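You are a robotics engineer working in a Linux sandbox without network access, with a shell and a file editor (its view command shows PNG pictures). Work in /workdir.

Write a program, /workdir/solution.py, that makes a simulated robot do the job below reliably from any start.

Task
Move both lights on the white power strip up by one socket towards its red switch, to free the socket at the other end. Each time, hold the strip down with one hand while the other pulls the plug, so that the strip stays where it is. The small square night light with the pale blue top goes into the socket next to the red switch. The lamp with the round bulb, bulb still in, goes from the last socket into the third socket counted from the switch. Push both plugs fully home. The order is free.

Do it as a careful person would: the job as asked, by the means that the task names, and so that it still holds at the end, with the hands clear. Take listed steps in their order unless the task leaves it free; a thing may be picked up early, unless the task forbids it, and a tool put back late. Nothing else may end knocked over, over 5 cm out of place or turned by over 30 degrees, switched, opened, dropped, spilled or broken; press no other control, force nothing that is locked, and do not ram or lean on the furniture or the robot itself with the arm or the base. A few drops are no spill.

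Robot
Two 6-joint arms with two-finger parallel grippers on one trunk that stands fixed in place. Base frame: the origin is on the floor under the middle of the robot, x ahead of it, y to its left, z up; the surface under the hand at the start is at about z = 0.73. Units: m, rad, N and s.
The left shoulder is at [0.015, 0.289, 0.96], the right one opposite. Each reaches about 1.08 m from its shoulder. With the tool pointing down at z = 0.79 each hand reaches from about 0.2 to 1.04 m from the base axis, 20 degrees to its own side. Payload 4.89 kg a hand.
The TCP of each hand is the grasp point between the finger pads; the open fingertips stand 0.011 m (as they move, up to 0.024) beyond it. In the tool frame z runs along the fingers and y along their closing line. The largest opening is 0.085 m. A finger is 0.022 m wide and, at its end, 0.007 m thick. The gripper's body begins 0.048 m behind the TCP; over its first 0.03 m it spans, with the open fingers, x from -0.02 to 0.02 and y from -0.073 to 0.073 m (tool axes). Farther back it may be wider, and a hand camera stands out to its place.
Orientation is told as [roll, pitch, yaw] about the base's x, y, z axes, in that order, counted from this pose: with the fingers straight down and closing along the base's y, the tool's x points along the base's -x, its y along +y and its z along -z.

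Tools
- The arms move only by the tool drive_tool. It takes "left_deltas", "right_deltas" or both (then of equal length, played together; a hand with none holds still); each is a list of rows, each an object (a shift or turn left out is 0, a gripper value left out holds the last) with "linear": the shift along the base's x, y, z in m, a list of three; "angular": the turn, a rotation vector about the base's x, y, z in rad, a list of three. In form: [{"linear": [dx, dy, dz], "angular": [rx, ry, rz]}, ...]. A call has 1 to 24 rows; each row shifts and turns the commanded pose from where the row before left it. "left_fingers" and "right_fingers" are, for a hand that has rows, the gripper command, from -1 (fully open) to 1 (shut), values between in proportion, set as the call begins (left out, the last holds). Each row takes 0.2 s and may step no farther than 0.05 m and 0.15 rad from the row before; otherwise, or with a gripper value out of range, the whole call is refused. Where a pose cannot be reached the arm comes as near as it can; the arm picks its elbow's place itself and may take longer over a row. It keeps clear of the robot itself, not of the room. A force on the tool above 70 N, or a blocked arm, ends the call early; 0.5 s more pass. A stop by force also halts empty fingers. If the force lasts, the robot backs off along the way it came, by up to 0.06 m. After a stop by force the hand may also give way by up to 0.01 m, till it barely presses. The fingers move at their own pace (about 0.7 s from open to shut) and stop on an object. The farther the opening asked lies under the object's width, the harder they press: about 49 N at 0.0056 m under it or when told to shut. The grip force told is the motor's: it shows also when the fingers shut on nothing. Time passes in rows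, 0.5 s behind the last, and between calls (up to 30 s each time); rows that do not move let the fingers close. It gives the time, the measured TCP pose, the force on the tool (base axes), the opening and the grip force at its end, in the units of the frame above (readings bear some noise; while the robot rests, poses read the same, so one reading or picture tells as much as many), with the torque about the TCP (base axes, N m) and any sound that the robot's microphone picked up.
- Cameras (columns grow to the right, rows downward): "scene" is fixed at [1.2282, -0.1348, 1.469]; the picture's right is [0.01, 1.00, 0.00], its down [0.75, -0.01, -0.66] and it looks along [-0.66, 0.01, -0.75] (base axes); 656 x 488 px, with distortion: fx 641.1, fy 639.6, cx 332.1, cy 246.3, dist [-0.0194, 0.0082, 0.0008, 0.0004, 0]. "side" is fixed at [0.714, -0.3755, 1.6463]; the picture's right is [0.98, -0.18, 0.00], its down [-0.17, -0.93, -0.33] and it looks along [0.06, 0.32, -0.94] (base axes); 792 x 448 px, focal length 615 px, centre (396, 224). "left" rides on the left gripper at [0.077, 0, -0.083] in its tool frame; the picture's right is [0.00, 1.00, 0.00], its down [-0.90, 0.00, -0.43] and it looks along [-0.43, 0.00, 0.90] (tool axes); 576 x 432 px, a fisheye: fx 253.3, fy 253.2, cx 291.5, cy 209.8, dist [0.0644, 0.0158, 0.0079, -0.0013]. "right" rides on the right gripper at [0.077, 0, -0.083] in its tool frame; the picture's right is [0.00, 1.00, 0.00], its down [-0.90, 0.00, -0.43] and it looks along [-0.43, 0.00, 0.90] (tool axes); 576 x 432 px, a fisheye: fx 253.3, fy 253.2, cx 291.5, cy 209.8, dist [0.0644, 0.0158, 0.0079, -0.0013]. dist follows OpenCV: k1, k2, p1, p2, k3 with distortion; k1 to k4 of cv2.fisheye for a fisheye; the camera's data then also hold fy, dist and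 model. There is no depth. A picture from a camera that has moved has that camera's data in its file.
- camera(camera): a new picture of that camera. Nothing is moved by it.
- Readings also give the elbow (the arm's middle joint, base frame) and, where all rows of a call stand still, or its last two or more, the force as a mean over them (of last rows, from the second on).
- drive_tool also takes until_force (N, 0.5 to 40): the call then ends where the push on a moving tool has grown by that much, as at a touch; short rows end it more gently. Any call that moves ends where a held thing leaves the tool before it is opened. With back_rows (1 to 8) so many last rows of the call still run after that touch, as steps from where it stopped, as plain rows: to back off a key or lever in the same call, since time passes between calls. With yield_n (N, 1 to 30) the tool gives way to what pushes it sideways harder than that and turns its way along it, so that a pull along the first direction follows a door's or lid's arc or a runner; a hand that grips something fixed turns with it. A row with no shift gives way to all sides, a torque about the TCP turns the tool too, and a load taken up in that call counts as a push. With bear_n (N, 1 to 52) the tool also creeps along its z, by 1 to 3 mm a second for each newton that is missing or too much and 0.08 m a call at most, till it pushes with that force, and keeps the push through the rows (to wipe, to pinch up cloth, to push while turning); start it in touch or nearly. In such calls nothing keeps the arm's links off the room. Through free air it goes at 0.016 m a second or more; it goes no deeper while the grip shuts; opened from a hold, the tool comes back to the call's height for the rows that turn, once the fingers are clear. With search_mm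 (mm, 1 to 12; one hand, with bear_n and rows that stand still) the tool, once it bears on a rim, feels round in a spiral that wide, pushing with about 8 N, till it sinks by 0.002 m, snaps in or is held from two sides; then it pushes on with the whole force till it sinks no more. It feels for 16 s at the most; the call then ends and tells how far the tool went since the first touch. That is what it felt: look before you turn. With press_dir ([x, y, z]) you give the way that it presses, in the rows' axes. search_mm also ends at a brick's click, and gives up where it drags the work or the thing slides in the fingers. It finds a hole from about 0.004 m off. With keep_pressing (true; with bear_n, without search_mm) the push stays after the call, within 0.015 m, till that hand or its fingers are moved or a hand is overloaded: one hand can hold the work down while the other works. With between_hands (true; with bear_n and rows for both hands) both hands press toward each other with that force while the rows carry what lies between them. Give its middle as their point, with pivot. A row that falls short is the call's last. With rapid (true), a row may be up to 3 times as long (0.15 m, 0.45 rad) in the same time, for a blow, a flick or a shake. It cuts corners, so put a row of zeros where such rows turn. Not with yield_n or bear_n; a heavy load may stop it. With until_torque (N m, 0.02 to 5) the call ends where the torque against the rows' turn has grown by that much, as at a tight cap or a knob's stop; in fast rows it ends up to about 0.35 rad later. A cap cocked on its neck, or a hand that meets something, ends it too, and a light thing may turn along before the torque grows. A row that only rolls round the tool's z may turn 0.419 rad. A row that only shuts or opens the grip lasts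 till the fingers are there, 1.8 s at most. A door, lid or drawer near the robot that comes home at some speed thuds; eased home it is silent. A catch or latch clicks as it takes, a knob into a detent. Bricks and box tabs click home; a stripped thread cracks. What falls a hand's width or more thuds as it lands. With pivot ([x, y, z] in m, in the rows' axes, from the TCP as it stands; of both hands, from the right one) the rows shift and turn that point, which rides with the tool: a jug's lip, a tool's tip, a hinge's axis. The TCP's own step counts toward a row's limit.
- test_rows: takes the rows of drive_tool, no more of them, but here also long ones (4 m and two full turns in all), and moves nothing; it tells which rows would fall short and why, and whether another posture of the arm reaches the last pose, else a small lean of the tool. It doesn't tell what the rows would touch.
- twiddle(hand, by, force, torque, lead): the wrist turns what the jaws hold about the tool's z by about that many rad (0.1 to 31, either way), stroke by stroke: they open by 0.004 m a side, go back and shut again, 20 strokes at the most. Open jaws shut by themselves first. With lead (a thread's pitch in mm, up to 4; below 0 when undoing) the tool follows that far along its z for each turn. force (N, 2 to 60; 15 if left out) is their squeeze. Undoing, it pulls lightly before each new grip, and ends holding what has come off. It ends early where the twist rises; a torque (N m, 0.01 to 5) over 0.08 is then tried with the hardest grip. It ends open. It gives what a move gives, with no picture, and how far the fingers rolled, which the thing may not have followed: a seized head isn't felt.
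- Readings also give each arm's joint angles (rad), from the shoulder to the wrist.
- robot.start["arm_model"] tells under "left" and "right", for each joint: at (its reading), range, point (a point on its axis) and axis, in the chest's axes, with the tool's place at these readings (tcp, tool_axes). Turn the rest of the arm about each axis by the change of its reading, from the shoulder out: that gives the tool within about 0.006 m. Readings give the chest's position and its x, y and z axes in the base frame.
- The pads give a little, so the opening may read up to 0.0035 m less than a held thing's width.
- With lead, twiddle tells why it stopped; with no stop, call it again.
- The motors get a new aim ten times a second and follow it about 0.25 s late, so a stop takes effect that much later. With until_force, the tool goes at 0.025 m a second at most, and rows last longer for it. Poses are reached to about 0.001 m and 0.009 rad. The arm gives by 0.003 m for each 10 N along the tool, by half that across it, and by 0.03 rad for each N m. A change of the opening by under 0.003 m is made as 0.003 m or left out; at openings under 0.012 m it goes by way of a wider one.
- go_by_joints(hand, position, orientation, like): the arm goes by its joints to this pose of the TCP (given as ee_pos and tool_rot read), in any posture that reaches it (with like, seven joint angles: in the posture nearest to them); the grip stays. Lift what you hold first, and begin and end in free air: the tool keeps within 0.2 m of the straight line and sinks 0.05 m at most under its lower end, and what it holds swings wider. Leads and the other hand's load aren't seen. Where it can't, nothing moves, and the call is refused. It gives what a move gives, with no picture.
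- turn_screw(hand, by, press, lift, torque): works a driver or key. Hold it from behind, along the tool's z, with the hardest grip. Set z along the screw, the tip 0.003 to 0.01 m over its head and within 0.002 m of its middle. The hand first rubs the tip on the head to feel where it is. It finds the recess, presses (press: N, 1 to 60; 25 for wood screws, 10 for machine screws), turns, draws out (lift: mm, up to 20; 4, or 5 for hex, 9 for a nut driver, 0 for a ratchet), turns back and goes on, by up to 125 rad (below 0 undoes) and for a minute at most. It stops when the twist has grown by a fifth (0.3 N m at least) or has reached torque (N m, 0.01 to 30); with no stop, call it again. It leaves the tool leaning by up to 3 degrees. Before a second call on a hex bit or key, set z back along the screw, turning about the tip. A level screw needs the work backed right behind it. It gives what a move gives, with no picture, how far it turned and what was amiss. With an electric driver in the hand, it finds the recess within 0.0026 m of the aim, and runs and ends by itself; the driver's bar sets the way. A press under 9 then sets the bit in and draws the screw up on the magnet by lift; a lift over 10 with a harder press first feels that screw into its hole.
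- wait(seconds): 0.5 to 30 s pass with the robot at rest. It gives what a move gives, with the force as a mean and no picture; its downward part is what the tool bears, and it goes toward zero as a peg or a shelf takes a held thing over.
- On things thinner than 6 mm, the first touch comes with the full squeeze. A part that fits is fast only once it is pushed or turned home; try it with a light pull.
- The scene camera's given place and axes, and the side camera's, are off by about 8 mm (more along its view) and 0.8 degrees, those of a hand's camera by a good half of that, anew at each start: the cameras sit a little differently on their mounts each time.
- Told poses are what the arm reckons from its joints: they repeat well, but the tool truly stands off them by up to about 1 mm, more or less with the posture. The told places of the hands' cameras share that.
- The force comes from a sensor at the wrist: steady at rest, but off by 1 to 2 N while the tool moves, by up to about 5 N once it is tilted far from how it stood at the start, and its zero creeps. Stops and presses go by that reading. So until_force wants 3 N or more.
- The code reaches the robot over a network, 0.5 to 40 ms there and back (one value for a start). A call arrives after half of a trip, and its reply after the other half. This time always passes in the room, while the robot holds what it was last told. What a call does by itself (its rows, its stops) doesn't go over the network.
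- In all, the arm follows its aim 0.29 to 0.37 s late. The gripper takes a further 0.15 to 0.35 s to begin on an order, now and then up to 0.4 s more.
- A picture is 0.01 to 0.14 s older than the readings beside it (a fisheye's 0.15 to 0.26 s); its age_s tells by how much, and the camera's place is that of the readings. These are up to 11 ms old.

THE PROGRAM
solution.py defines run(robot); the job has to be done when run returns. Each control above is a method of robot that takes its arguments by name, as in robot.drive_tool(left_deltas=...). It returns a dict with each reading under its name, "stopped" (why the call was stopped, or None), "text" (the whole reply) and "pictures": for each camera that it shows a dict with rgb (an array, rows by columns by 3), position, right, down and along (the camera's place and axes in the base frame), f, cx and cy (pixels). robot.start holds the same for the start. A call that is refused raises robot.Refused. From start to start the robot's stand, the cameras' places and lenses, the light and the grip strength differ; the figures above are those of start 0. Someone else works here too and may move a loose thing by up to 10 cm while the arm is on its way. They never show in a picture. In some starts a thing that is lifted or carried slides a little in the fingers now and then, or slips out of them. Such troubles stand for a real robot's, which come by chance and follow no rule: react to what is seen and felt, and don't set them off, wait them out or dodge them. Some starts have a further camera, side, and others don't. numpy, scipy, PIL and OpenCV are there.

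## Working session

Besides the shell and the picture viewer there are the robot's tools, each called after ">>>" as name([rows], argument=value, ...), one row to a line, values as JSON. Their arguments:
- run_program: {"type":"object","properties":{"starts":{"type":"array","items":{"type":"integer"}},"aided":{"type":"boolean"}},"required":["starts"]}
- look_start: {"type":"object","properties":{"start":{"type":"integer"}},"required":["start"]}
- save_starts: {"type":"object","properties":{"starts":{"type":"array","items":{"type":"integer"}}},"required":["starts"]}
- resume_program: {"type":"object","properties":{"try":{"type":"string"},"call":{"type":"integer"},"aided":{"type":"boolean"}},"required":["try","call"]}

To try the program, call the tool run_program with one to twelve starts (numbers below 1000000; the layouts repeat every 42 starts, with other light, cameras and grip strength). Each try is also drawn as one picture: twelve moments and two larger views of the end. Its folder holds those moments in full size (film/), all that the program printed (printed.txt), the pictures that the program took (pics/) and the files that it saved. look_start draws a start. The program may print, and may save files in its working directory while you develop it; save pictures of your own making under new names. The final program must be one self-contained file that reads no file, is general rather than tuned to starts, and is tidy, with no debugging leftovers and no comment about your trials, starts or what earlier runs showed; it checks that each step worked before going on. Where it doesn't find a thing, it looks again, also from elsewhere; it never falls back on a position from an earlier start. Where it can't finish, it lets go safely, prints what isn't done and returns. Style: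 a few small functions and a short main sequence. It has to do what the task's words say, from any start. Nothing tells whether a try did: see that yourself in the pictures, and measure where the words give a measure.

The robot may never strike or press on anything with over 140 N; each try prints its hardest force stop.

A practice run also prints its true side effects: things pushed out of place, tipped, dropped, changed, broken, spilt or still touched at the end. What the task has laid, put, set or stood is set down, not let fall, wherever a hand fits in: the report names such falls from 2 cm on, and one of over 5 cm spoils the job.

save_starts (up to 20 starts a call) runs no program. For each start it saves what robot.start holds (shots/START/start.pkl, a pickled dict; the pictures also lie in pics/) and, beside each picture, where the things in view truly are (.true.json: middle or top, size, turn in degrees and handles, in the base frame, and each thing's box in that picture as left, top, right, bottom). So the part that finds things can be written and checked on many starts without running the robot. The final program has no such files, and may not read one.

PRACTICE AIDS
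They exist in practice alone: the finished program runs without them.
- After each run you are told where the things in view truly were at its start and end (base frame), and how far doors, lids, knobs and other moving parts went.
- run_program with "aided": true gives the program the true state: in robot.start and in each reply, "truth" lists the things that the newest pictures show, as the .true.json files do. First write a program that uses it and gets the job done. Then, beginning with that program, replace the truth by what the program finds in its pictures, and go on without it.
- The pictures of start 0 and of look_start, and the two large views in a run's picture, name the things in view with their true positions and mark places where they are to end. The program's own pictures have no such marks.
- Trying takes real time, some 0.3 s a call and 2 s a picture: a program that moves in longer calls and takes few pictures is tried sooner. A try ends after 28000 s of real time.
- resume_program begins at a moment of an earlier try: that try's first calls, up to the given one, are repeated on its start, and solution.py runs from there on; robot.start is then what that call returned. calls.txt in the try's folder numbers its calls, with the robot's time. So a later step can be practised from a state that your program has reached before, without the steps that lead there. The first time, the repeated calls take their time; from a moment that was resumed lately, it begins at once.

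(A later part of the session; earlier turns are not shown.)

View /workdir/runs/021_start144/film.png

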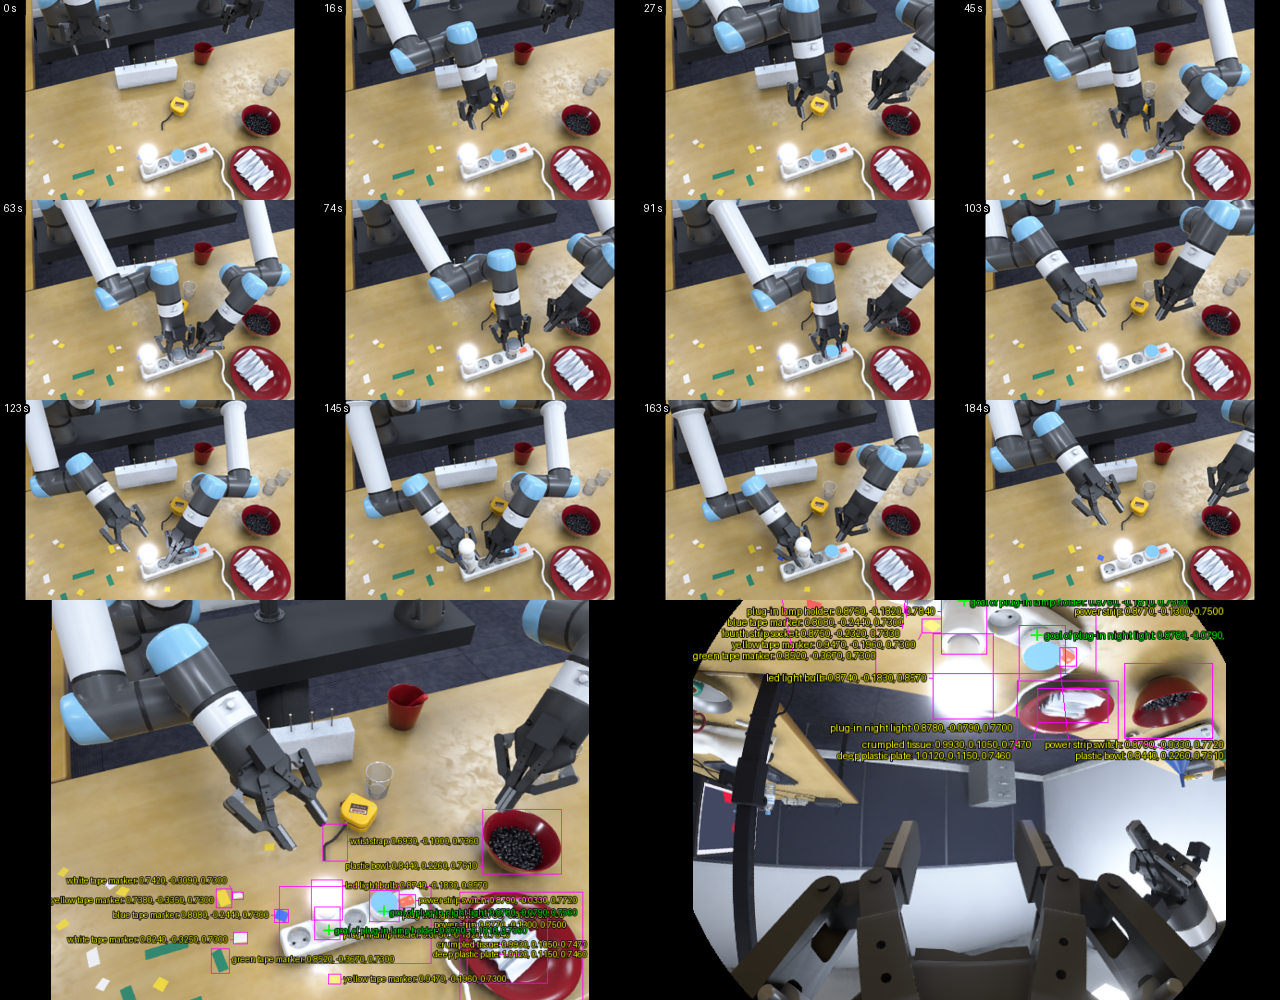

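View /workdir/runs/021_start145/film.png

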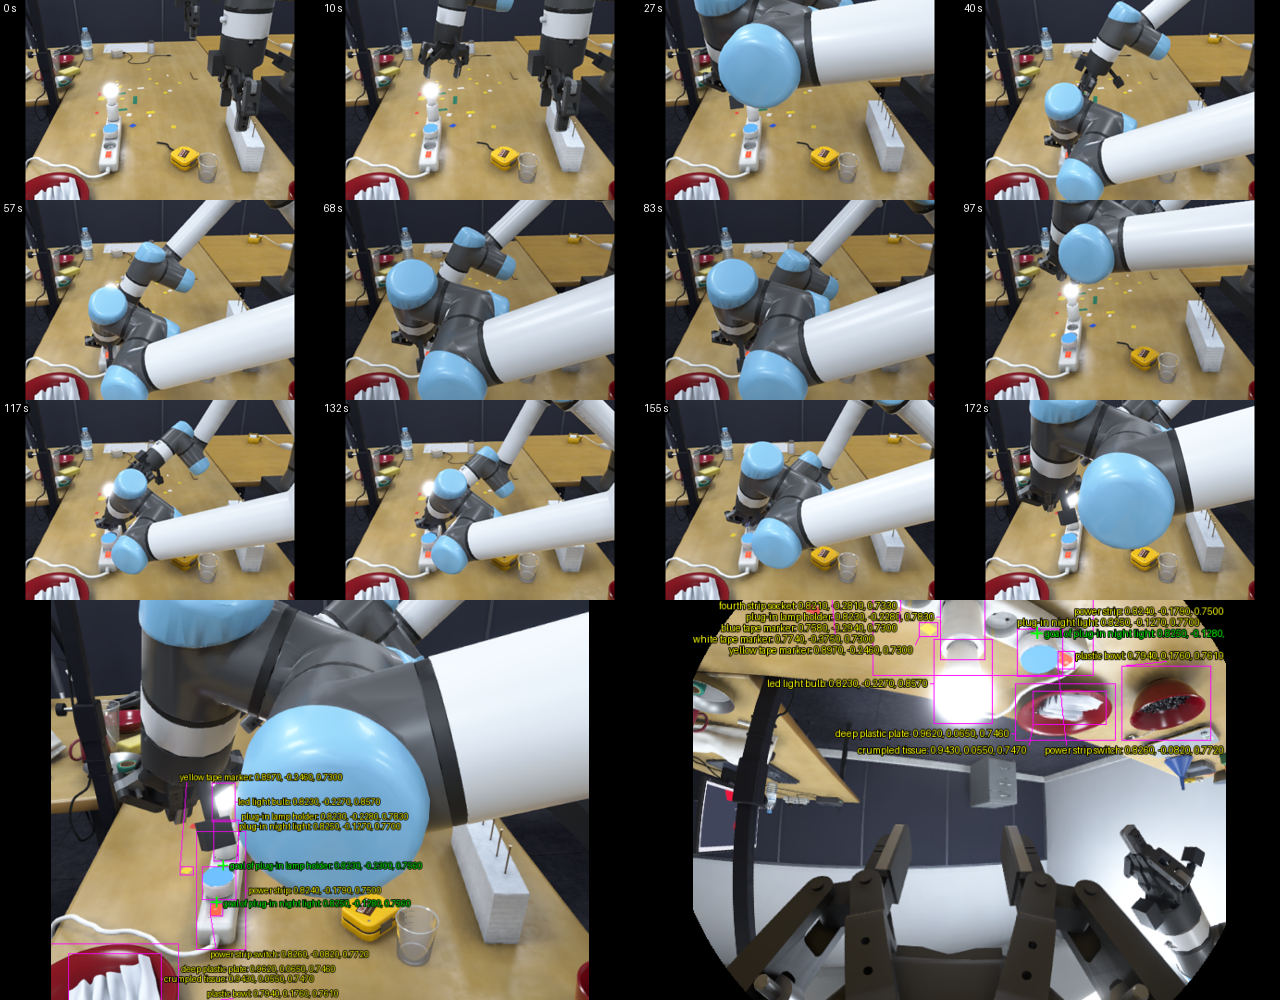

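```bash
cd /workdir; ls runs/021_start144 runs/021_start144/film; for d in runs/021_*; do echo $d $(cat $d/printed.txt | tr '\n' ' '); done; head -c 2500 runs/021_start144/calls.txt
```

```text
runs/021_start144:
calls.txt
film
film.png
pics
printed.txt
solution.py

runs/021_start144/film:
00_0s.png
01_16s.png
02_27s.png
03_45s.png
04_63s.png
05_74s.png
06_91s.png
07_103s.png
08_123s.png
09_145s.png
10_163s.png
11_184s.png
runs/021_start137 The night light is in socket 1 and is on. The lamp is in socket 3 and is on.
runs/021_start138 The night light is in socket 1 and is on. The lamp is in socket 3 and is on.
runs/021_start139 The night light is in socket 1 and is on. The lamp is in socket 3 and is on.
runs/021_start140 The night light is in socket 1 and is on. The lamp is in socket 3 and is on.
runs/021_start141 The night light is in socket 1 and is on. The lamp is in socket 3 and is on.
runs/021_start142 The night light is in socket 1 and is on. The lamp is in socket 3 and is on.
runs/021_start143 The night light is in socket 1 and is on. The lamp is in socket 3 and is on.
runs/021_start144 The night light is in socket 1 and is on. The lamp is in socket 3 and is on.
runs/021_start145 The night light is in socket 1 and is on. The lamp is in socket 3 and is on.
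runs/021_start146 The night light is in socket 1 and is on. The lamp is in socket 3 and is on.
runs/021_start147 The night light is in socket 1 and is on. The lamp is in socket 3 and is on.
runs/021_start148 The night light is in socket 1 and is on. The lamp is in socket 3 and is on.
1 1.0 s wait
2 1.1 s camera
3 4.5 s drive_tool
4 5.5 s wait
5 5.6 s camera
6 10.2 s drive_tool
7 11.2 s wait
8 11.2 s camera
9 13.8 s drive_tool
10 14.8 s wait
11 14.9 s camera
12 16.3 s drive_tool
13 17.3 s wait
14 17.3 s camera
15 19.5 s wait
16 19.5 s camera
17 22.3 s drive_tool
18 23.6 s drive_tool
19 26.7 s drive_tool
20 28.0 s drive_tool
21 29.0 s wait
22 29.0 s camera
23 30.3 s drive_tool
24 32.8 s drive_tool
25 33.8 s wait
26 33.8 s camera
27 34.8 s drive_tool
28 35.8 s drive_tool
29 37.7 s drive_tool
30 38.5 s drive_tool
31 39.3 s drive_tool
32 40.1 s drive_tool
33 41.0 s drive_tool
34 41.8 s drive_tool
35 42.6 s drive_tool
36 45.3 s drive_tool
37 46.3 s drive_tool
38 49.3 s drive_tool
39 50.3 s drive_tool
40 52.4 s drive_tool
41 53.2 s drive_tool
42 54.0 s drive_tool
43 54.8 s drive_tool
44 56.6 s drive_tool
45 57.5 s drive_tool
46 59.3 s drive_tool
47 60.1 s drive_tool
48 60.9 s drive_tool
49 62.7 s drive_tool
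50 63.8 s drive_tool
51 64.8 s wait
52 64.8 s camera
53 65.7 s drive_tool
54 66.5 s drive_tool
55 67.3 s drive_tool
56 68.2 s drive_tool
57 69.2 s drive_tool
58 70.6 s drive_tool
59 71.6 s wait
60 71.6 s camera
61 73.6 s drive_tool
62 74.6 s wait
63 74.6 s camera
64 75.5 s drive_tool
65 76.5 s drive_tool
66 80.4 s drive_tool
67 81.2 s drive_tool
68 82.0 s drive_tool
69 82.9 s drive_tool
70 83.9 s wait
71 83.9 s camera
72 84.8 s drive_tool
73 85.6 s drive_tool
74 86.4 s drive_tool
75 87.2 s drive_tool
76 88.1 s drive_tool
77 88.9 s drive_tool
78 89.7 s drive_tool
79 90.5 s drive_tool
80 91.3 s drive_tool
81 92.2 s drive_tool
82 94.2 s drive_tool
83 95.4 s drive_tool
84 96.2 s drive_tool
85 97.4 s drive_tool
86 98.4 s wait
87 98.4 s camera
88 100.0 s drive_tool
89 102.6 s drive_tool
90 104.1 s drive_tool
91 105.1 s wait
92 105.1 s camera
93 106.4 s drive_tool
94 108.9 s drive_tool
95 109.8 s drive_tool
96 110.8 s wait
97 110.9 s camera
98 111.8 s drive_tool
99 112.9 s drive_tool
100 114.8 s drive_tool
101 115.6 s drive_tool
102 116.4 s drive_tool
103 117.2 s drive_tool
104 118.0 s drive_tool
105 118.9 s drive_tool
106 119.7 s drive_tool
107 120.5 s drive_tool
108 123.0 s drive_tool
109 124.0 s drive_tool
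110 127.0 s drive_tool
111 128.1 s drive_tool
112 129.9 s drive_tool
113 130.7 s drive_tool
114 131.5 s drive_tool
115 132.3 s drive_tool
116 133.2 s drive_tool
117 135.0 s drive_tool
118 137.4 s drive_tool
119 138.2 s drive_tool
120 139.0 s drive_tool
121 139.9 s drive_tool
122 140.7 s drive_tool
123 141.5 s drive_tool
124 142.5 s wait
125 
```

>>> run_program(starts=[20417,73159,118802,254331,309976,471205,533648,610093,702554,815727,904310,987661])

```text
start 20417: the program ran to its end; ended at 173 s after 154 calls; force stops 0; side effects: none; picture: runs/022_start20417/film.png
truly, at the start (base frame, m): power strip middle [0.825, -0.13, 0.75], turned -90.0 degrees; plug-in night light middle [0.825, -0.13, 0.77], turned -90.0 degrees; plug-in lamp holder middle [0.825, -0.232, 0.783], turned -90.0 degrees; steel nail middle [0.385, -0.197, 0.835], turned -97.0 degrees; steel nail middle [0.391, -0.15, 0.835], turned -97.0 degrees; steel nail middle [0.395, -0.103, 0.835], turned -97.0 degrees; frosted plastic glass middle [0.548, 0.041, 0.763], turned -70.0 degrees; steel nail middle [0.408, -0.014, 0.835], turned -97.0 degrees; yellow tape marker middle [0.609, -0.223, 0.73], turned -101.0 degrees; steel nail middle [0.403, -0.058, 0.835], turned -97.0 degrees; led light bulb middle [0.825, -0.232, 0.857], turned -90.0 degrees; measuring tape hook middle [0.561, -0.019, 0.747], slid to -0.0 (shut 0.0, open 0.045); tape measure middle [0.601, -0.029, 0.747], turned -143.0 degrees; polystyrene foam block middle [0.4, -0.102, 0.776], turned -97.0 degrees; white tape marker middle [0.692, -0.309, 0.73], turned -99.0 degrees; tape lock slider middle [0.569, -0.048, 0.747], slid to 0.0 (shut 0.0, open 0.007)
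truly, at the end (base frame, m): power strip middle [0.825, -0.131, 0.75], turned -91.0 degrees; plug-in night light middle [0.826, -0.079, 0.77], turned -91.0 degrees; plug-in lamp holder middle [0.823, -0.181, 0.783], turned -91.0 degrees; led light bulb middle [0.822, -0.181, 0.857], turned -91.0 degrees; power strip switch middle [0.827, -0.034, 0.772], turned to 12.0 degrees (shut -12.0, open 12.0); blue tape marker middle [0.758, -0.244, 0.73], turned -134.0 degrees; fourth strip socket middle [0.822, -0.233, 0.733], slid to 0.0001 (shut 0.0, open 0.0); crumpled tissue middle [0.943, 0.105, 0.747], its own corners [[0.918, 0.05, 0.752], [0.909, 0.044, 0.759], [1.008, 0.075, 0.739], [1.004, 0.074, 0.734]], 28% lying open; plastic bowl middle [0.794, 0.226, 0.761], turned -90.0 degrees; deep plastic plate middle [0.962, 0.115, 0.746], turned -90.0 degrees; white tape marker middle [0.774, -0.325, 0.73], turned -104.0 degrees; yellow tape marker middle [0.897, -0.196, 0.73], turned -114.0 degrees; white tape marker middle [0.692, -0.309, 0.73], turned -99.0 degrees; wrist strap middle [0.643, -0.1, 0.736]; yellow tape marker middle [0.688, -0.335, 0.73], turned -173.0 degrees; yellow tape marker middle [0.609, -0.223, 0.73], turned -101.0 degrees
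truly, parts that move: measuring tape hook slides from 0 (shut) to 45 (open) mm: -0 at the start, -0 to -0 on the way, -0 at the end; tape lock slider slides from 0 (shut) to 7 (open) mm: 0 at the start, 0 to 0 on the way, 0 at the end; power strip switch turns from -12 (shut) to 12 (open) degrees: 12 at the start, 12 to 12 on the way, 12 at the end; second strip socket slides from 0 (shut) to 0 (open) mm: 0 at the start, 0 to 0 on the way, 0 at the end; first strip socket slides from 0 (shut) to 0 (open) mm: 0 at the start, 0 to 0 on the way, -0 at the end; fourth strip socket slides from 0 (shut) to 0 (open) mm: 0.1 at the start, 0.1 to 0.1 on the way, 0.1 at the end
The night light is in socket 1 and is on.
The lamp is in socket 3 and is on.

start 73159: the program ran to its end; ended at 179 s after 148 calls; force stops 0; side effects: none; picture: runs/022_start73159/film.png
truly, at the start (base frame, m): power strip middle [0.825, -0.13, 0.75], turned -90.0 degrees; plug-in night light middle [0.825, -0.13, 0.77], turned -90.0 degrees; plug-in lamp holder middle [0.825, -0.232, 0.783], turned -90.0 degrees; led light bulb middle [0.825, -0.232, 0.857], turned -90.0 degrees; yellow tape marker middle [0.688, -0.335, 0.73], turned -173.0 degrees; white tape marker middle [0.692, -0.309, 0.73], turned -99.0 degrees; white tape marker middle [0.774, -0.325, 0.73], turned -104.0 degrees; plastic bowl middle [0.794, 0.226, 0.761], turned -90.0 degrees; frosted plastic glass middle [0.548, 0.041, 0.763], turned -70.0 degrees; yellow tape marker middle [0.609, -0.223, 0.73], turned -101.0 degrees; green tape marker middle [0.75, -0.449, 0.73], turned -92.0 degrees; blue tape marker middle [0.758, -0.244, 0.73], turned -134.0 degrees; green tape marker middle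 [0.802, -0.367, 0.73], turned -172.0 degrees; yellow tape marker middle [0.61, -0.509, 0.73], turned -128.0 degrees; white tape marker middle [0.585, -0.529, 0.73], turned -152.0 degrees; tape measure middle [0.601, -0.029, 0.747], turned -143.0 degrees
truly, at the end (base frame, m): power strip middle [0.826, -0.13, 0.75], turned -90.0 degrees; plug-in night light middle [0.826, -0.079, 0.77], turned -90.0 degrees; plug-in lamp holder middle [0.826, -0.181, 0.783], turned -90.0 degrees; led light bulb middle [0.826, -0.181, 0.857], turned -90.0 degrees; power strip switch middle [0.827, -0.034, 0.772], turned to 12.0 degrees (shut -12.0, open 12.0); blue tape marker middle [0.758, -0.244, 0.73], turned -134.0 degrees; fourth strip socket middle [0.825, -0.232, 0.733], slid to 0.0002 (shut 0.0, open 0.0); plastic bowl middle [0.794, 0.226, 0.761], turned -90.0 degrees; crumpled tissue middle [0.943, 0.105, 0.747], its own corners [[0.918, 0.05, 0.752], [0.909, 0.044, 0.759], [1.008, 0.075, 0.739], [1.004, 0.074, 0.734]], 28% lying open; deep plastic plate middle [0.962, 0.115, 0.746], turned -90.0 degrees; white tape marker middle [0.774, -0.325, 0.73], turned -104.0 degrees; yellow tape marker middle [0.897, -0.196, 0.73], turned -114.0 degrees; white tape marker middle [0.692, -0.309, 0.73], turned -99.0 degrees; yellow tape marker middle [0.688, -0.335, 0.73], turned -173.0 degrees; wrist strap middle [0.643, -0.1, 0.736]; yellow tape marker middle [0.609, -0.223, 0.73], turned -101.0 degrees
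truly, parts that move: power strip switch turns from -12 (shut) to 12 (open) degrees: 12 at the start, 12 to 12 on the way, 12 at the end; tape lock slider slides from 0 (shut) to 7 (open) mm: 0 at the start, 0 to 0 on the way, 0 at the end; measuring tape hook slides from 0 (shut) to 45 (open) mm: -0 at the start, -0 to -0 on the way, -0 at the end; second strip socket slides from 0 (shut) to 0 (open) mm: 0.1 at the start, 0.1 to 0.1 on the way, 0.1 at the end; first strip socket slides from 0 (shut) to 0 (open) mm: 0 at the start, 0 to 0 on the way, 0 at the end; fourth strip socket slides from 0 (shut) to 0 (open) mm: 0.2 at the start, 0.2 to 0.2 on the way, 0.2 at the end
The night light is in socket 1 and is on.
The lamp is in socket 3 and is on.

start 118802: the program ran to its end; ended at 174 s after 153 calls; force stops 0; side effects: none; picture: runs/022_start118802/film.png
truly, at the start (base frame, m): power strip middle [0.825, -0.13, 0.75], turned -90.0 degrees; plug-in night light middle [0.825, -0.13, 0.77], turned -90.0 degrees; first strip socket middle [0.825, -0.079, 0.733], slid to 0.0 (shut 0.0, open 0.0); plug-in lamp holder middle [0.825, -0.232, 0.783], turned -90.0 degrees; steel nail middle [0.408, -0.014, 0.835], turned -97.0 degrees; frosted plastic glass middle [0.548, 0.041, 0.763], turned -70.0 degrees; plastic spoon middle [0.367, 0.204, 0.785], turned -149.0 degrees; steel nail middle [0.403, -0.058, 0.835], turned -97.0 degrees; led light bulb middle [0.825, -0.232, 0.857], turned -90.0 degrees; steel nail middle [0.385, -0.197, 0.835], turned -97.0 degrees; large plastic mug middle [0.351, 0.21, 0.773], turned 120.0 degrees; yellow tape marker middle [0.688, -0.335, 0.73], turned -173.0 degrees; measuring tape hook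 middle [0.561, -0.019, 0.747], slid to -0.0 (shut 0.0, open 0.045); white tape marker middle [0.692, -0.309, 0.73], turned -99.0 degrees; steel nail middle [0.395, -0.103, 0.835], turned -97.0 degrees; tape measure middle [0.601, -0.029, 0.747], turned -143.0 degrees
truly, at the end (base frame, m): power strip middle [0.825, -0.131, 0.75], turned -91.0 degrees; plug-in night light middle [0.826, -0.079, 0.77], turned -91.0 degrees; plug-in lamp holder middle [0.823, -0.182, 0.783], turned -91.0 degrees; led light bulb middle [0.823, -0.181, 0.857], turned -91.0 degrees; power strip switch middle [0.827, -0.034, 0.772], turned to 12.0 degrees (shut -12.0, open 12.0); fourth strip socket middle [0.822, -0.233, 0.733], slid to 0.0002 (shut 0.0, open 0.0); blue tape marker middle [0.758, -0.244, 0.73], turned -134.0 degrees; crumpled tissue middle [0.943, 0.105, 0.747], its own corners [[0.918, 0.05, 0.752], [0.909, 0.044, 0.759], [1.008, 0.075, 0.739], [1.004, 0.074, 0.734]], 28% lying open; plastic bowl middle [0.794, 0.226, 0.761], turned -90.0 degrees; deep plastic plate middle [0.962, 0.115, 0.746], turned -90.0 degrees; white tape marker middle [0.774, -0.325, 0.73], turned -104.0 degrees; yellow tape marker middle [0.897, -0.196, 0.73], turned -114.0 degrees; white tape marker middle [0.692, -0.309, 0.73], turned -99.0 degrees; yellow tape marker middle [0.688, -0.335, 0.73], turned -173.0 degrees; wrist strap middle [0.643, -0.1, 0.736]; green tape marker middle [0.802, -0.367, 0.73], turned -172.0 degrees
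truly, parts that move: first strip socket slides from 0 (shut) to 0 (open) mm: 0 at the start, 0 to 0 on the way, 0 at the end; measuring tape hook slides from 0 (shut) to 45 (open) mm: -0 at the start, -0 to -0 on the way, -0 at the end; power strip switch turns from -12 (shut) to 12 (open) degrees: 12 at the start, 12 to 12 on the way, 12 at the end; tape lock slider slides from 0 (shut) to 7 (open) mm: 0 at the start, 0 to 0 on the way, 0 at the end; second strip socket slides from 0 (shut) to 0 (open) mm: 0 at the start, 0 to 0 on the way, 0 at the end; fourth strip socket slides from 0 (shut) to 0 (open) mm: 0.2 at the start, 0.2 to 0.2 on the way, 0.2 at the end
The night light is in socket 1 and is on.
The lamp is in socket 3 and is on.

start 254331: the program ran to its end; ended at 180 s after 155 calls; force stops 0; side effects: none; picture: runs/022_start254331/film.png
truly, at the start (base frame, m): power strip middle [0.875, -0.13, 0.75], turned -90.0 degrees; plug-in night light middle [0.875, -0.13, 0.77], turned -90.0 degrees; plug-in lamp holder middle [0.875, -0.232, 0.783], turned -90.0 degrees; steel nail middle [0.458, -0.014, 0.835], turned -97.0 degrees; steel nail middle [0.453, -0.058, 0.835], turned -97.0 degrees; yellow tape marker middle [0.66, -0.509, 0.73], turned -128.0 degrees; white tape marker middle [0.635, -0.529, 0.73], turned -152.0 degrees; steel nail middle [0.445, -0.103, 0.835], turned -97.0 degrees; frosted plastic glass middle [0.598, 0.041, 0.763], turned -70.0 degrees; plastic spoon middle [0.417, 0.204, 0.785], turned -149.0 degrees; green tape marker middle [0.8, -0.449, 0.73], turned -92.0 degrees; yellow tape marker middle [0.738, -0.335, 0.73], turned -173.0 degrees; yellow tape marker middle [0.691, -0.618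, 0.73], turned -155.0 degrees; yellow tape marker middle [0.577, -0.614, 0.73], turned -134.0 degrees; white tape marker middle [0.772, -0.569, 0.73], turned -173.0 degrees; measuring tape hook middle [0.611, -0.019, 0.747], slid to -0.0 (shut 0.0, open 0.045)
truly, at the end (base frame, m): power strip middle [0.875, -0.131, 0.75], turned -91.0 degrees; plug-in night light middle [0.876, -0.079, 0.77], turned -90.0 degrees; plug-in lamp holder middle [0.874, -0.181, 0.783], turned -91.0 degrees; led light bulb middle [0.874, -0.181, 0.857], turned -91.0 degrees; power strip switch middle [0.876, -0.034, 0.772], turned to 12.0 degrees (shut -12.0, open 12.0); fourth strip socket middle [0.873, -0.233, 0.733], slid to 0.0002 (shut 0.0, open 0.0); blue tape marker middle [0.808, -0.244, 0.73], turned -134.0 degrees; crumpled tissue middle [0.993, 0.105, 0.747], its own corners [[0.968, 0.05, 0.752], [0.959, 0.044, 0.759], [1.058, 0.075, 0.739], [1.054, 0.074, 0.734]], 28% lying open; plastic bowl middle [0.844, 0.226, 0.761], turned -90.0 degrees; deep plastic plate middle [1.012, 0.115, 0.746], turned -90.0 degrees; white tape marker middle [0.824, -0.325, 0.73], turned -104.0 degrees; yellow tape marker middle [0.947, -0.196, 0.73], turned -114.0 degrees; white tape marker middle [0.742, -0.309, 0.73], turned -99.0 degrees; yellow tape marker middle [0.738, -0.335, 0.73], turned -173.0 degrees; wrist strap middle [0.693, -0.1, 0.736]; green tape marker middle [0.852, -0.367, 0.73], turned -172.0 degrees
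truly, parts that move: measuring tape hook slides from 0 (shut) to 45 (open) mm: -0 at the start, -0 to -0 on the way, -0 at the end; power strip switch turns from -12 (shut) to 12 (open) degrees: 12 at the start, 12 to 12 on the way, 12 at the end; tape lock slider slides from 0 (shut) to 7 (open) mm: 0 at the start, 0 to 0 on the way, 0 at the end; second strip socket slides from 0 (shut) to 0 (open) mm: 0 at the start, 0 to 0 on the way, 0 at the end; first strip socket slides from 0 (shut) to 0 (open) mm: 0 at the start, 0 to 0.1 on the way, 0.1 at the end; fourth strip socket slides from 0 (shut) to 0 (open) mm: 0.2 at the start, 0.2 to 0.2 on the way, 0.2 at the end
The night light is in socket 1 and is on.
The lamp is in socket 3 and is on.

start 309976: the program ran to its end; ended at 174 s after 156 calls; force stops 0; side effects: none; picture: runs/022_start309976/film.png
truly, at the start (base frame, m): power strip middle [0.825, -0.18, 0.75], turned -90.0 degrees; plug-in night light middle [0.825, -0.18, 0.77], turned -90.0 degrees; first strip socket middle [0.825, -0.129, 0.733], slid to 0.0 (shut 0.0, open 0.0); plug-in lamp holder middle [0.825, -0.282, 0.783], turned -90.0 degrees; third strip socket middle [0.825, -0.231, 0.733], slid to 0.0 (shut 0.0, open 0.0); steel nail middle [0.408, -0.064, 0.835], turned -97.0 degrees; steel nail middle [0.385, -0.247, 0.835], turned -97.0 degrees; yellow tape marker middle [0.688, -0.385, 0.73], turned -173.0 degrees; frosted plastic glass middle [0.548, -0.009, 0.763], turned -70.0 degrees; white tape marker middle [0.692, -0.359, 0.73], turned -99.0 degrees; steel nail middle [0.403, -0.108, 0.835], turned -97.0 degrees; yellow tape marker middle [0.61, -0.559, 0.73], turned -128.0 degrees; yellow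 tape marker middle [0.609, -0.273, 0.73], turned -101.0 degrees; white tape marker middle [0.585, -0.579, 0.73], turned -152.0 degrees; led light bulb middle [0.825, -0.282, 0.857], turned -90.0 degrees; steel nail middle [0.391, -0.2, 0.835], turned -97.0 degrees
truly, at the end (base frame, m): power strip middle [0.824, -0.18, 0.75], turned -91.0 degrees; plug-in night light middle [0.824, -0.128, 0.77], turned -90.0 degrees; plug-in lamp holder middle [0.823, -0.231, 0.783], turned -90.0 degrees; led light bulb middle [0.823, -0.231, 0.857], turned -90.0 degrees; power strip switch middle [0.825, -0.083, 0.772], turned to 12.0 degrees (shut -12.0, open 12.0); blue tape marker middle [0.758, -0.294, 0.73], turned -134.0 degrees; fourth strip socket middle [0.822, -0.282, 0.733], slid to 0.0001 (shut 0.0, open 0.0); crumpled tissue middle [0.943, 0.055, 0.747], its own corners [[0.918, 0.0, 0.752], [0.909, -0.006, 0.759], [1.008, 0.025, 0.739], [1.004, 0.024, 0.734]], 28% lying open; plastic bowl middle [0.794, 0.176, 0.761], turned -90.0 degrees; deep plastic plate middle [0.962, 0.065, 0.746], turned -90.0 degrees; white tape marker middle [0.774, -0.375, 0.73], turned -104.0 degrees; yellow tape marker middle [0.897, -0.246, 0.73], turned -114.0 degrees; white tape marker middle [0.692, -0.359, 0.73], turned -99.0 degrees; wrist strap middle [0.643, -0.15, 0.736]; yellow tape marker middle [0.688, -0.385, 0.73], turned -173.0 degrees; yellow tape marker middle [0.609, -0.273, 0.73], turned -101.0 degrees
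truly, parts that move: first strip socket slides from 0 (shut) to 0 (open) mm: 0 at the start, 0 to 0 on the way, 0 at the end; third strip socket slides from 0 (shut) to 0 (open) mm: 0 at the start, 0 to 0 on the way, 0 at the end; power strip switch turns from -12 (shut) to 12 (open) degrees: 12 at the start, 12 to 12 on the way, 12 at the end; measuring tape hook slides from 0 (shut) to 45 (open) mm: -0 at the start, -0 to -0 on the way, -0 at the end; tape lock slider slides from 0 (shut) to 7 (open) mm: 0 at the start, 0 to 0 on the way, 0 at the end; second strip socket slides from 0 (shut) to 0 (open) mm: 0.2 at the start, 0.2 to 0.2 on the way, 0.2 at the end; fourth strip socket slides from 0 (shut) to 0 (open) mm: 0.1 at the start, 0.1 to 0.1 on the way, 0.1 at the end
The night light is in socket 1 and is on.
The lamp is in socket 3 and is on.

start 471205: the program ran to its end; ended at 183 s after 155 calls; force stops 0; side effects: none; picture: runs/022_start471205/film.png
truly, at the start (base frame, m): power strip middle [0.825, -0.18, 0.75], turned -90.0 degrees; plug-in night light middle [0.825, -0.18, 0.77], turned -90.0 degrees; plug-in lamp holder middle [0.825, -0.282, 0.783], turned -90.0 degrees; frosted plastic glass middle [0.548, -0.009, 0.763], turned -70.0 degrees; steel nail middle [0.408, -0.064, 0.835], turned -97.0 degrees; plastic spoon middle [0.367, 0.154, 0.785], turned -149.0 degrees; measuring tape hook middle [0.561, -0.069, 0.747], slid to -0.0 (shut 0.0, open 0.045); yellow tape marker middle [0.61, -0.559, 0.73], turned -128.0 degrees; tape measure middle [0.601, -0.079, 0.747], turned -143.0 degrees; white tape marker middle [0.585, -0.579, 0.73], turned -152.0 degrees; steel nail middle [0.403, -0.108, 0.835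], turned -97.0 degrees; large plastic mug middle [0.351, 0.16, 0.773], turned 120.0 degrees; plastic bowl middle [0.794, 0.176, 0.761], turned -90.0 degrees; tape lock slider middle [0.569, -0.098, 0.747], slid to 0.0 (shut 0.0, open 0.007); steel nail middle [0.385, -0.247, 0.835], turned -97.0 degrees; frosted plastic glass middle [0.65, 0.34, 0.763], turned 100.0 degrees
truly, at the end (base frame, m): power strip middle [0.825, -0.18, 0.75], turned -91.0 degrees; plug-in night light middle [0.826, -0.129, 0.77], turned -91.0 degrees; plug-in lamp holder middle [0.823, -0.231, 0.783], turned -91.0 degrees; led light bulb middle [0.823, -0.231, 0.857], turned -91.0 degrees; power strip switch middle [0.826, -0.084, 0.772], turned to 12.0 degrees (shut -12.0, open 12.0); fourth strip socket middle [0.822, -0.282, 0.733], slid to 0.0002 (shut 0.0, open 0.0); blue tape marker middle [0.758, -0.294, 0.73], turned -134.0 degrees; crumpled tissue middle [0.943, 0.055, 0.747], its own corners [[0.918, 0.0, 0.752], [0.909, -0.006, 0.759], [1.008, 0.025, 0.739], [1.004, 0.024, 0.734]], 28% lying open; plastic bowl middle [0.794, 0.176, 0.761], turned -90.0 degrees; deep plastic plate middle [0.962, 0.065, 0.746], turned -90.0 degrees; white tape marker middle [0.774, -0.375, 0.73], turned -104.0 degrees; yellow tape marker middle [0.897, -0.246, 0.73], turned -114.0 degrees; white tape marker middle [0.692, -0.359, 0.73], turned -99.0 degrees; yellow tape marker middle [0.688, -0.385, 0.73], turned -173.0 degrees; wrist strap middle [0.643, -0.15, 0.736]; green tape marker middle [0.802, -0.417, 0.73], turned -172.0 degrees
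truly, parts that move: measuring tape hook slides from 0 (shut) to 45 (open) mm: -0 at the start, -0 to -0 on the way, -0 at the end; tape lock slider slides from 0 (shut) to 7 (open) mm: 0 at the start, 0 to 0 on the way, 0 at the end; power strip switch turns from -12 (shut) to 12 (open) degrees: 12 at the start, 12 to 12 on the way, 12 at the end; second strip socket slides from 0 (shut) to 0 (open) mm: 0.1 at the start, 0.1 to 0.1 on the way, 0.1 at the end; first strip socket slides from 0 (shut) to 0 (open) mm: 0 at the start, 0 to 0 on the way, -0 at the end; fourth strip socket slides from 0 (shut) to 0 (open) mm: 0.2 at the start, 0.2 to 0.2 on the way, 0.2 at the end
The night light is in socket 1 and is on.
The lamp is in socket 3 and is on.

start 533648: the program ran to its end; ended at 182 s after 156 calls; force stops 0; side effects: none; picture: runs/022_start533648/film.png
truly, at the start (base frame, m): power strip middle [0.825, -0.13, 0.75], turned -90.0 degrees; plug-in night light middle [0.825, -0.13, 0.77], turned -90.0 degrees; plug-in lamp holder middle [0.825, -0.232, 0.783], turned -90.0 degrees; steel nail middle [0.385, -0.197, 0.835], turned -97.0 degrees; steel nail middle [0.391, -0.15, 0.835], turned -97.0 degrees; steel nail middle [0.395, -0.103, 0.835], turned -97.0 degrees; steel nail middle [0.408, -0.014, 0.835], turned -97.0 degrees; steel nail middle [0.403, -0.058, 0.835], turned -97.0 degrees; frosted plastic glass middle [0.548, 0.041, 0.763], turned -70.0 degrees; plastic spoon middle [0.367, 0.204, 0.785], turned -149.0 degrees; polystyrene foam block middle [0.4, -0.102, 0.776], turned -97.0 degrees; measuring tape hook middle [0.561, -0.019, 0.747], slid to -0.0 (shut 0.0, open 0.045); yellow tape marker middle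 [0.609, -0.223, 0.73], turned -101.0 degrees; large plastic mug middle [0.351, 0.21, 0.773], turned 120.0 degrees; tape measure middle [0.601, -0.029, 0.747], turned -143.0 degrees; tape lock slider middle [0.569, -0.048, 0.747], slid to 0.0 (shut 0.0, open 0.007)
truly, at the end (base frame, m): power strip middle [0.825, -0.131, 0.75], turned -91.0 degrees; plug-in night light middle [0.825, -0.079, 0.77], turned -90.0 degrees; plug-in lamp holder middle [0.824, -0.182, 0.783], turned -90.0 degrees; led light bulb middle [0.824, -0.182, 0.857], turned -90.0 degrees; power strip switch middle [0.826, -0.034, 0.772], turned to 12.0 degrees (shut -12.0, open 12.0); fourth strip socket middle [0.823, -0.233, 0.733], slid to 0.0 (shut 0.0, open 0.0); blue tape marker middle [0.758, -0.244, 0.73], turned -134.0 degrees; crumpled tissue middle [0.943, 0.105, 0.747], its own corners [[0.918, 0.05, 0.752], [0.909, 0.044, 0.759], [1.008, 0.075, 0.739], [1.004, 0.074, 0.734]], 28% lying open; plastic bowl middle [0.794, 0.226, 0.761], turned -90.0 degrees; deep plastic plate middle [0.962, 0.115, 0.746], turned -90.0 degrees; white tape marker middle [0.774, -0.325, 0.73], turned -104.0 degrees; yellow tape marker middle [0.897, -0.196, 0.73], turned -114.0 degrees; white tape marker middle [0.692, -0.309, 0.73], turned -99.0 degrees; yellow tape marker middle [0.688, -0.335, 0.73], turned -173.0 degrees; wrist strap middle [0.643, -0.1, 0.736]; green tape marker middle [0.802, -0.367, 0.73], turned -172.0 degrees
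truly, parts that move: measuring tape hook slides from 0 (shut) to 45 (open) mm: -0 at the start, -0 to -0 on the way, -0 at the end; tape lock slider slides from 0 (shut) to 7 (open) mm: 0 at the start, 0 to 0 on the way, 0 at the end; power strip switch turns from -12 (shut) to 12 (open) degrees: 12 at the start, 12 to 12 on the way, 12 at the end; second strip socket slides from 0 (shut) to 0 (open) mm: 0 at the start, 0 to 0 on the way, 0 at the end; first strip socket slides from 0 (shut) to 0 (open) mm: 0 at the start, 0 to 0 on the way, -0 at the end; fourth strip socket slides from 0 (shut) to 0 (open) mm: 0 at the start, 0 to 0 on the way, 0 at the end
The night light is in socket 1 and is on.
The lamp is in socket 3 and is on.

start 610093: the program ran to its end; ended at 177 s after 161 calls; force stops 0; side effects: none; picture: runs/022_start610093/film.png
truly, at the start (base frame, m): power strip middle [0.825, -0.18, 0.75], turned -90.0 degrees; plug-in night light middle [0.825, -0.18, 0.77], turned -90.0 degrees; plug-in lamp holder middle [0.825, -0.282, 0.783], turned -90.0 degrees; steel nail middle [0.385, -0.247, 0.835], turned -97.0 degrees; steel nail middle [0.391, -0.2, 0.835], turned -97.0 degrees; yellow tape marker middle [0.609, -0.272, 0.73], turned -101.0 degrees; yellow tape marker middle [0.688, -0.385, 0.73], turned -173.0 degrees; white tape marker middle [0.692, -0.359, 0.73], turned -99.0 degrees; led light bulb middle [0.825, -0.282, 0.857], turned -90.0 degrees; steel nail middle [0.395, -0.153, 0.835], turned -97.0 degrees; steel nail middle [0.408, -0.063, 0.835], turned -97.0 degrees; plastic spoon middle [0.367, 0.154, 0.785], turned -149.0 degrees; frosted plastic glass middle [0.548, -0.009, 0.763], turned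 -70.0 degrees; yellow tape marker middle [0.61, -0.559, 0.73], turned -128.0 degrees; steel nail middle [0.403, -0.107, 0.835], turned -97.0 degrees; white tape marker middle [0.585, -0.579, 0.73], turned -152.0 degrees
truly, at the end (base frame, m): power strip middle [0.823, -0.18, 0.75], turned -92.0 degrees; plug-in night light middle [0.825, -0.13, 0.77], turned -91.0 degrees; plug-in lamp holder middle [0.822, -0.231, 0.783], turned -91.0 degrees; led light bulb middle [0.822, -0.231, 0.857], turned -91.0 degrees; power strip switch middle [0.826, -0.083, 0.772], turned to 12.0 degrees (shut -12.0, open 12.0); blue tape marker middle [0.758, -0.294, 0.73], turned -134.0 degrees; fourth strip socket middle [0.821, -0.282, 0.733], slid to 0.0002 (shut 0.0, open 0.0); crumpled tissue middle [0.943, 0.055, 0.747], its own corners [[0.918, 0.0, 0.752], [0.909, -0.006, 0.759], [1.008, 0.025, 0.739], [1.004, 0.024, 0.734]], 28% lying open; plastic bowl middle [0.794, 0.176, 0.761], turned -90.0 degrees; deep plastic plate middle [0.962, 0.065, 0.746], turned -90.0 degrees; white tape marker middle [0.774, -0.375, 0.73], turned -104.0 degrees; yellow tape marker middle [0.897, -0.245, 0.73], turned -114.0 degrees; white tape marker middle [0.692, -0.359, 0.73], turned -99.0 degrees; wrist strap middle [0.643, -0.15, 0.736]; yellow tape marker middle [0.688, -0.385, 0.73], turned -173.0 degrees; yellow tape marker middle [0.609, -0.272, 0.73], turned -101.0 degrees
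truly, parts that move: power strip switch turns from -12 (shut) to 12 (open) degrees: 12 at the start, 12 to 12 on the way, 12 at the end; tape lock slider slides from 0 (shut) to 7 (open) mm: 0 at the start, 0 to 0 on the way, 0 at the end; measuring tape hook slides from 0 (shut) to 45 (open) mm: -0 at the start, -0 to -0 on the way, -0 at the end; second strip socket slides from 0 (shut) to 0 (open) mm: 0.2 at the start, 0.2 to 0.2 on the way, 0.2 at the end; first strip socket slides from 0 (shut) to 0 (open) mm: 0 at the start, 0 to 0 on the way, 0 at the end; fourth strip socket slides from 0 (shut) to 0 (open) mm: 0.2 at the start, 0.2 to 0.2 on the way, 0.2 at the end
The night light is in socket 1 and is on.
The lamp is in socket 3 and is on.

start 702554: the program ran to its end; ended at 174 s after 149 calls; force stops 0; side effects: none; picture: runs/022_start702554/film.png
truly, at the start (base frame, m): power strip middle [0.825, -0.13, 0.75], turned -90.0 degrees; plug-in night light middle [0.825, -0.13, 0.77], turned -90.0 degrees; first strip socket middle [0.825, -0.079, 0.733], slid to 0.0 (shut 0.0, open 0.0); plug-in lamp holder middle [0.825, -0.232, 0.783], turned -90.0 degrees; steel nail middle [0.385, -0.197, 0.835], turned -97.0 degrees; steel nail middle [0.391, -0.15, 0.835], turned -97.0 degrees; steel nail middle [0.408, -0.013, 0.835], turned -97.0 degrees; frosted plastic glass middle [0.548, 0.041, 0.763], turned -70.0 degrees; steel nail middle [0.395, -0.103, 0.835], turned -97.0 degrees; steel nail middle [0.403, -0.057, 0.835], turned -97.0 degrees; yellow tape marker middle [0.609, -0.222, 0.73], turned -101.0 degrees; plastic spoon middle [0.367, 0.204, 0.785], turned -149.0 degrees; yellow tape marker middle [0.688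, -0.335, 0.73], turned -173.0 degrees; white tape marker middle [0.692, -0.309, 0.73], turned -99.0 degrees; measuring tape hook middle [0.561, -0.019, 0.747], slid to -0.0 (shut 0.0, open 0.045); tape measure middle [0.601, -0.028, 0.747], turned -143.0 degrees
truly, at the end (base frame, m): power strip middle [0.826, -0.13, 0.75], turned -91.0 degrees; plug-in night light middle [0.826, -0.078, 0.77], turned -90.0 degrees; plug-in lamp holder middle [0.825, -0.181, 0.783], turned -90.0 degrees; led light bulb middle [0.825, -0.18, 0.857], turned -90.0 degrees; power strip switch middle [0.827, -0.034, 0.772], turned to 12.0 degrees (shut -12.0, open 12.0); blue tape marker middle [0.758, -0.244, 0.73], turned -134.0 degrees; fourth strip socket middle [0.824, -0.232, 0.733], slid to 0.0001 (shut 0.0, open 0.0); crumpled tissue middle [0.943, 0.105, 0.747], its own corners [[0.918, 0.05, 0.752], [0.909, 0.044, 0.759], [1.008, 0.075, 0.739], [1.004, 0.074, 0.734]], 28% lying open; plastic bowl middle [0.794, 0.226, 0.761], turned -90.0 degrees; second strip socket middle [0.826, -0.13, 0.733], slid to 0.0 (shut 0.0, open 0.0); deep plastic plate middle [0.962, 0.115, 0.746], turned -90.0 degrees; white tape marker middle [0.774, -0.325, 0.73], turned -104.0 degrees; yellow tape marker middle [0.897, -0.195, 0.73], turned -114.0 degrees; white tape marker middle [0.692, -0.309, 0.73], turned -99.0 degrees; wrist strap middle [0.643, -0.1, 0.736]; yellow tape marker middle [0.688, -0.335, 0.73], turned -173.0 degrees
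truly, parts that move: first strip socket slides from 0 (shut) to 0 (open) mm: 0 at the start, 0 to 0 on the way, 0 at the end; measuring tape hook slides from 0 (shut) to 45 (open) mm: -0 at the start, -0 to -0 on the way, -0 at the end; power strip switch turns from -12 (shut) to 12 (open) degrees: 12 at the start, 12 to 12 on the way, 12 at the end; tape lock slider slides from 0 (shut) to 7 (open) mm: 0 at the start, 0 to 0 on the way, 0 at the end; second strip socket slides from 0 (shut) to 0 (open) mm: 0 at the start, 0 to 0 on the way, 0 at the end; fourth strip socket slides from 0 (shut) to 0 (open) mm: 0.1 at the start, 0.1 to 0.1 on the way, 0.1 at the end
The night light is in socket 1 and is on.
The lamp is in socket 3 and is on.

start 815727: the program ran to its end; ended at 175 s after 151 calls; force stops 0; side effects: none; picture: runs/022_start815727/film.png
truly, at the start (base frame, m): power strip middle [0.875, -0.13, 0.75], turned -90.0 degrees; plug-in night light middle [0.875, -0.13, 0.77], turned -90.0 degrees; plug-in lamp holder middle [0.875, -0.232, 0.783], turned -90.0 degrees; steel nail middle [0.435, -0.197, 0.835], turned -97.0 degrees; steel nail middle [0.441, -0.15, 0.835], turned -97.0 degrees; yellow tape marker middle [0.659, -0.223, 0.73], turned -101.0 degrees; yellow tape marker middle [0.738, -0.335, 0.73], turned -173.0 degrees; steel nail middle [0.445, -0.103, 0.835], turned -97.0 degrees; white tape marker middle [0.742, -0.309, 0.73], turned -99.0 degrees; frosted plastic glass middle [0.598, 0.041, 0.763], turned -70.0 degrees; plastic spoon middle [0.417, 0.204, 0.785], turned -149.0 degrees; yellow tape marker middle [0.66, -0.509, 0.73], turned -128.0 degrees; led light bulb middle [0.875, -0.232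, 0.857], turned -90.0 degrees; white tape marker middle [0.635, -0.529, 0.73], turned -152.0 degrees; steel nail middle [0.458, -0.014, 0.835], turned -97.0 degrees; frosted plastic glass middle [0.7, 0.39, 0.763], turned 100.0 degrees
truly, at the end (base frame, m): power strip middle [0.875, -0.13, 0.75], turned -91.0 degrees; plug-in night light middle [0.876, -0.078, 0.77], turned -91.0 degrees; plug-in lamp holder middle [0.874, -0.181, 0.783], turned -90.0 degrees; led light bulb middle [0.874, -0.18, 0.857], turned -90.0 degrees; power strip switch middle [0.877, -0.034, 0.772], turned to 12.0 degrees (shut -12.0, open 12.0); fourth strip socket middle [0.874, -0.232, 0.733], slid to 0.0 (shut 0.0, open 0.0); blue tape marker middle [0.808, -0.244, 0.73], turned -134.0 degrees; crumpled tissue middle [0.993, 0.105, 0.747], its own corners [[0.968, 0.05, 0.752], [0.959, 0.044, 0.759], [1.058, 0.075, 0.739], [1.054, 0.074, 0.734]], 28% lying open; plastic bowl middle [0.844, 0.226, 0.761], turned -90.0 degrees; deep plastic plate middle [1.012, 0.115, 0.746], turned -90.0 degrees; white tape marker middle [0.824, -0.325, 0.73], turned -104.0 degrees; yellow tape marker middle [0.947, -0.196, 0.73], turned -114.0 degrees; white tape marker middle [0.742, -0.309, 0.73], turned -99.0 degrees; wrist strap middle [0.693, -0.1, 0.736]; yellow tape marker middle [0.738, -0.335, 0.73], turned -173.0 degrees; green tape marker middle [0.852, -0.367, 0.73], turned -172.0 degrees
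truly, parts that move: power strip switch turns from -12 (shut) to 12 (open) degrees: 12 at the start, 12 to 12 on the way, 12 at the end; tape lock slider slides from 0 (shut) to 7 (open) mm: 0 at the start, 0 to 0 on the way, 0 at the end; measuring tape hook slides from 0 (shut) to 45 (open) mm: -0 at the start, -0 to -0 on the way, -0 at the end; second strip socket slides from 0 (shut) to 0 (open) mm: 0.1 at the start, 0.1 to 0.1 on the way, 0.1 at the end; first strip socket slides from 0 (shut) to 0 (open) mm: 0 at the start, 0 to 0 on the way, 0 at the end; fourth strip socket slides from 0 (shut) to 0 (open) mm: 0 at the start, 0 to 0 on the way, 0 at the end
The night light is in socket 1 and is on.
The lamp is in socket 3 and is on.

start 904310: the program ran to its end; ended at 183 s after 157 calls; force stops 0; side effects: none; picture: runs/022_start904310/film.png
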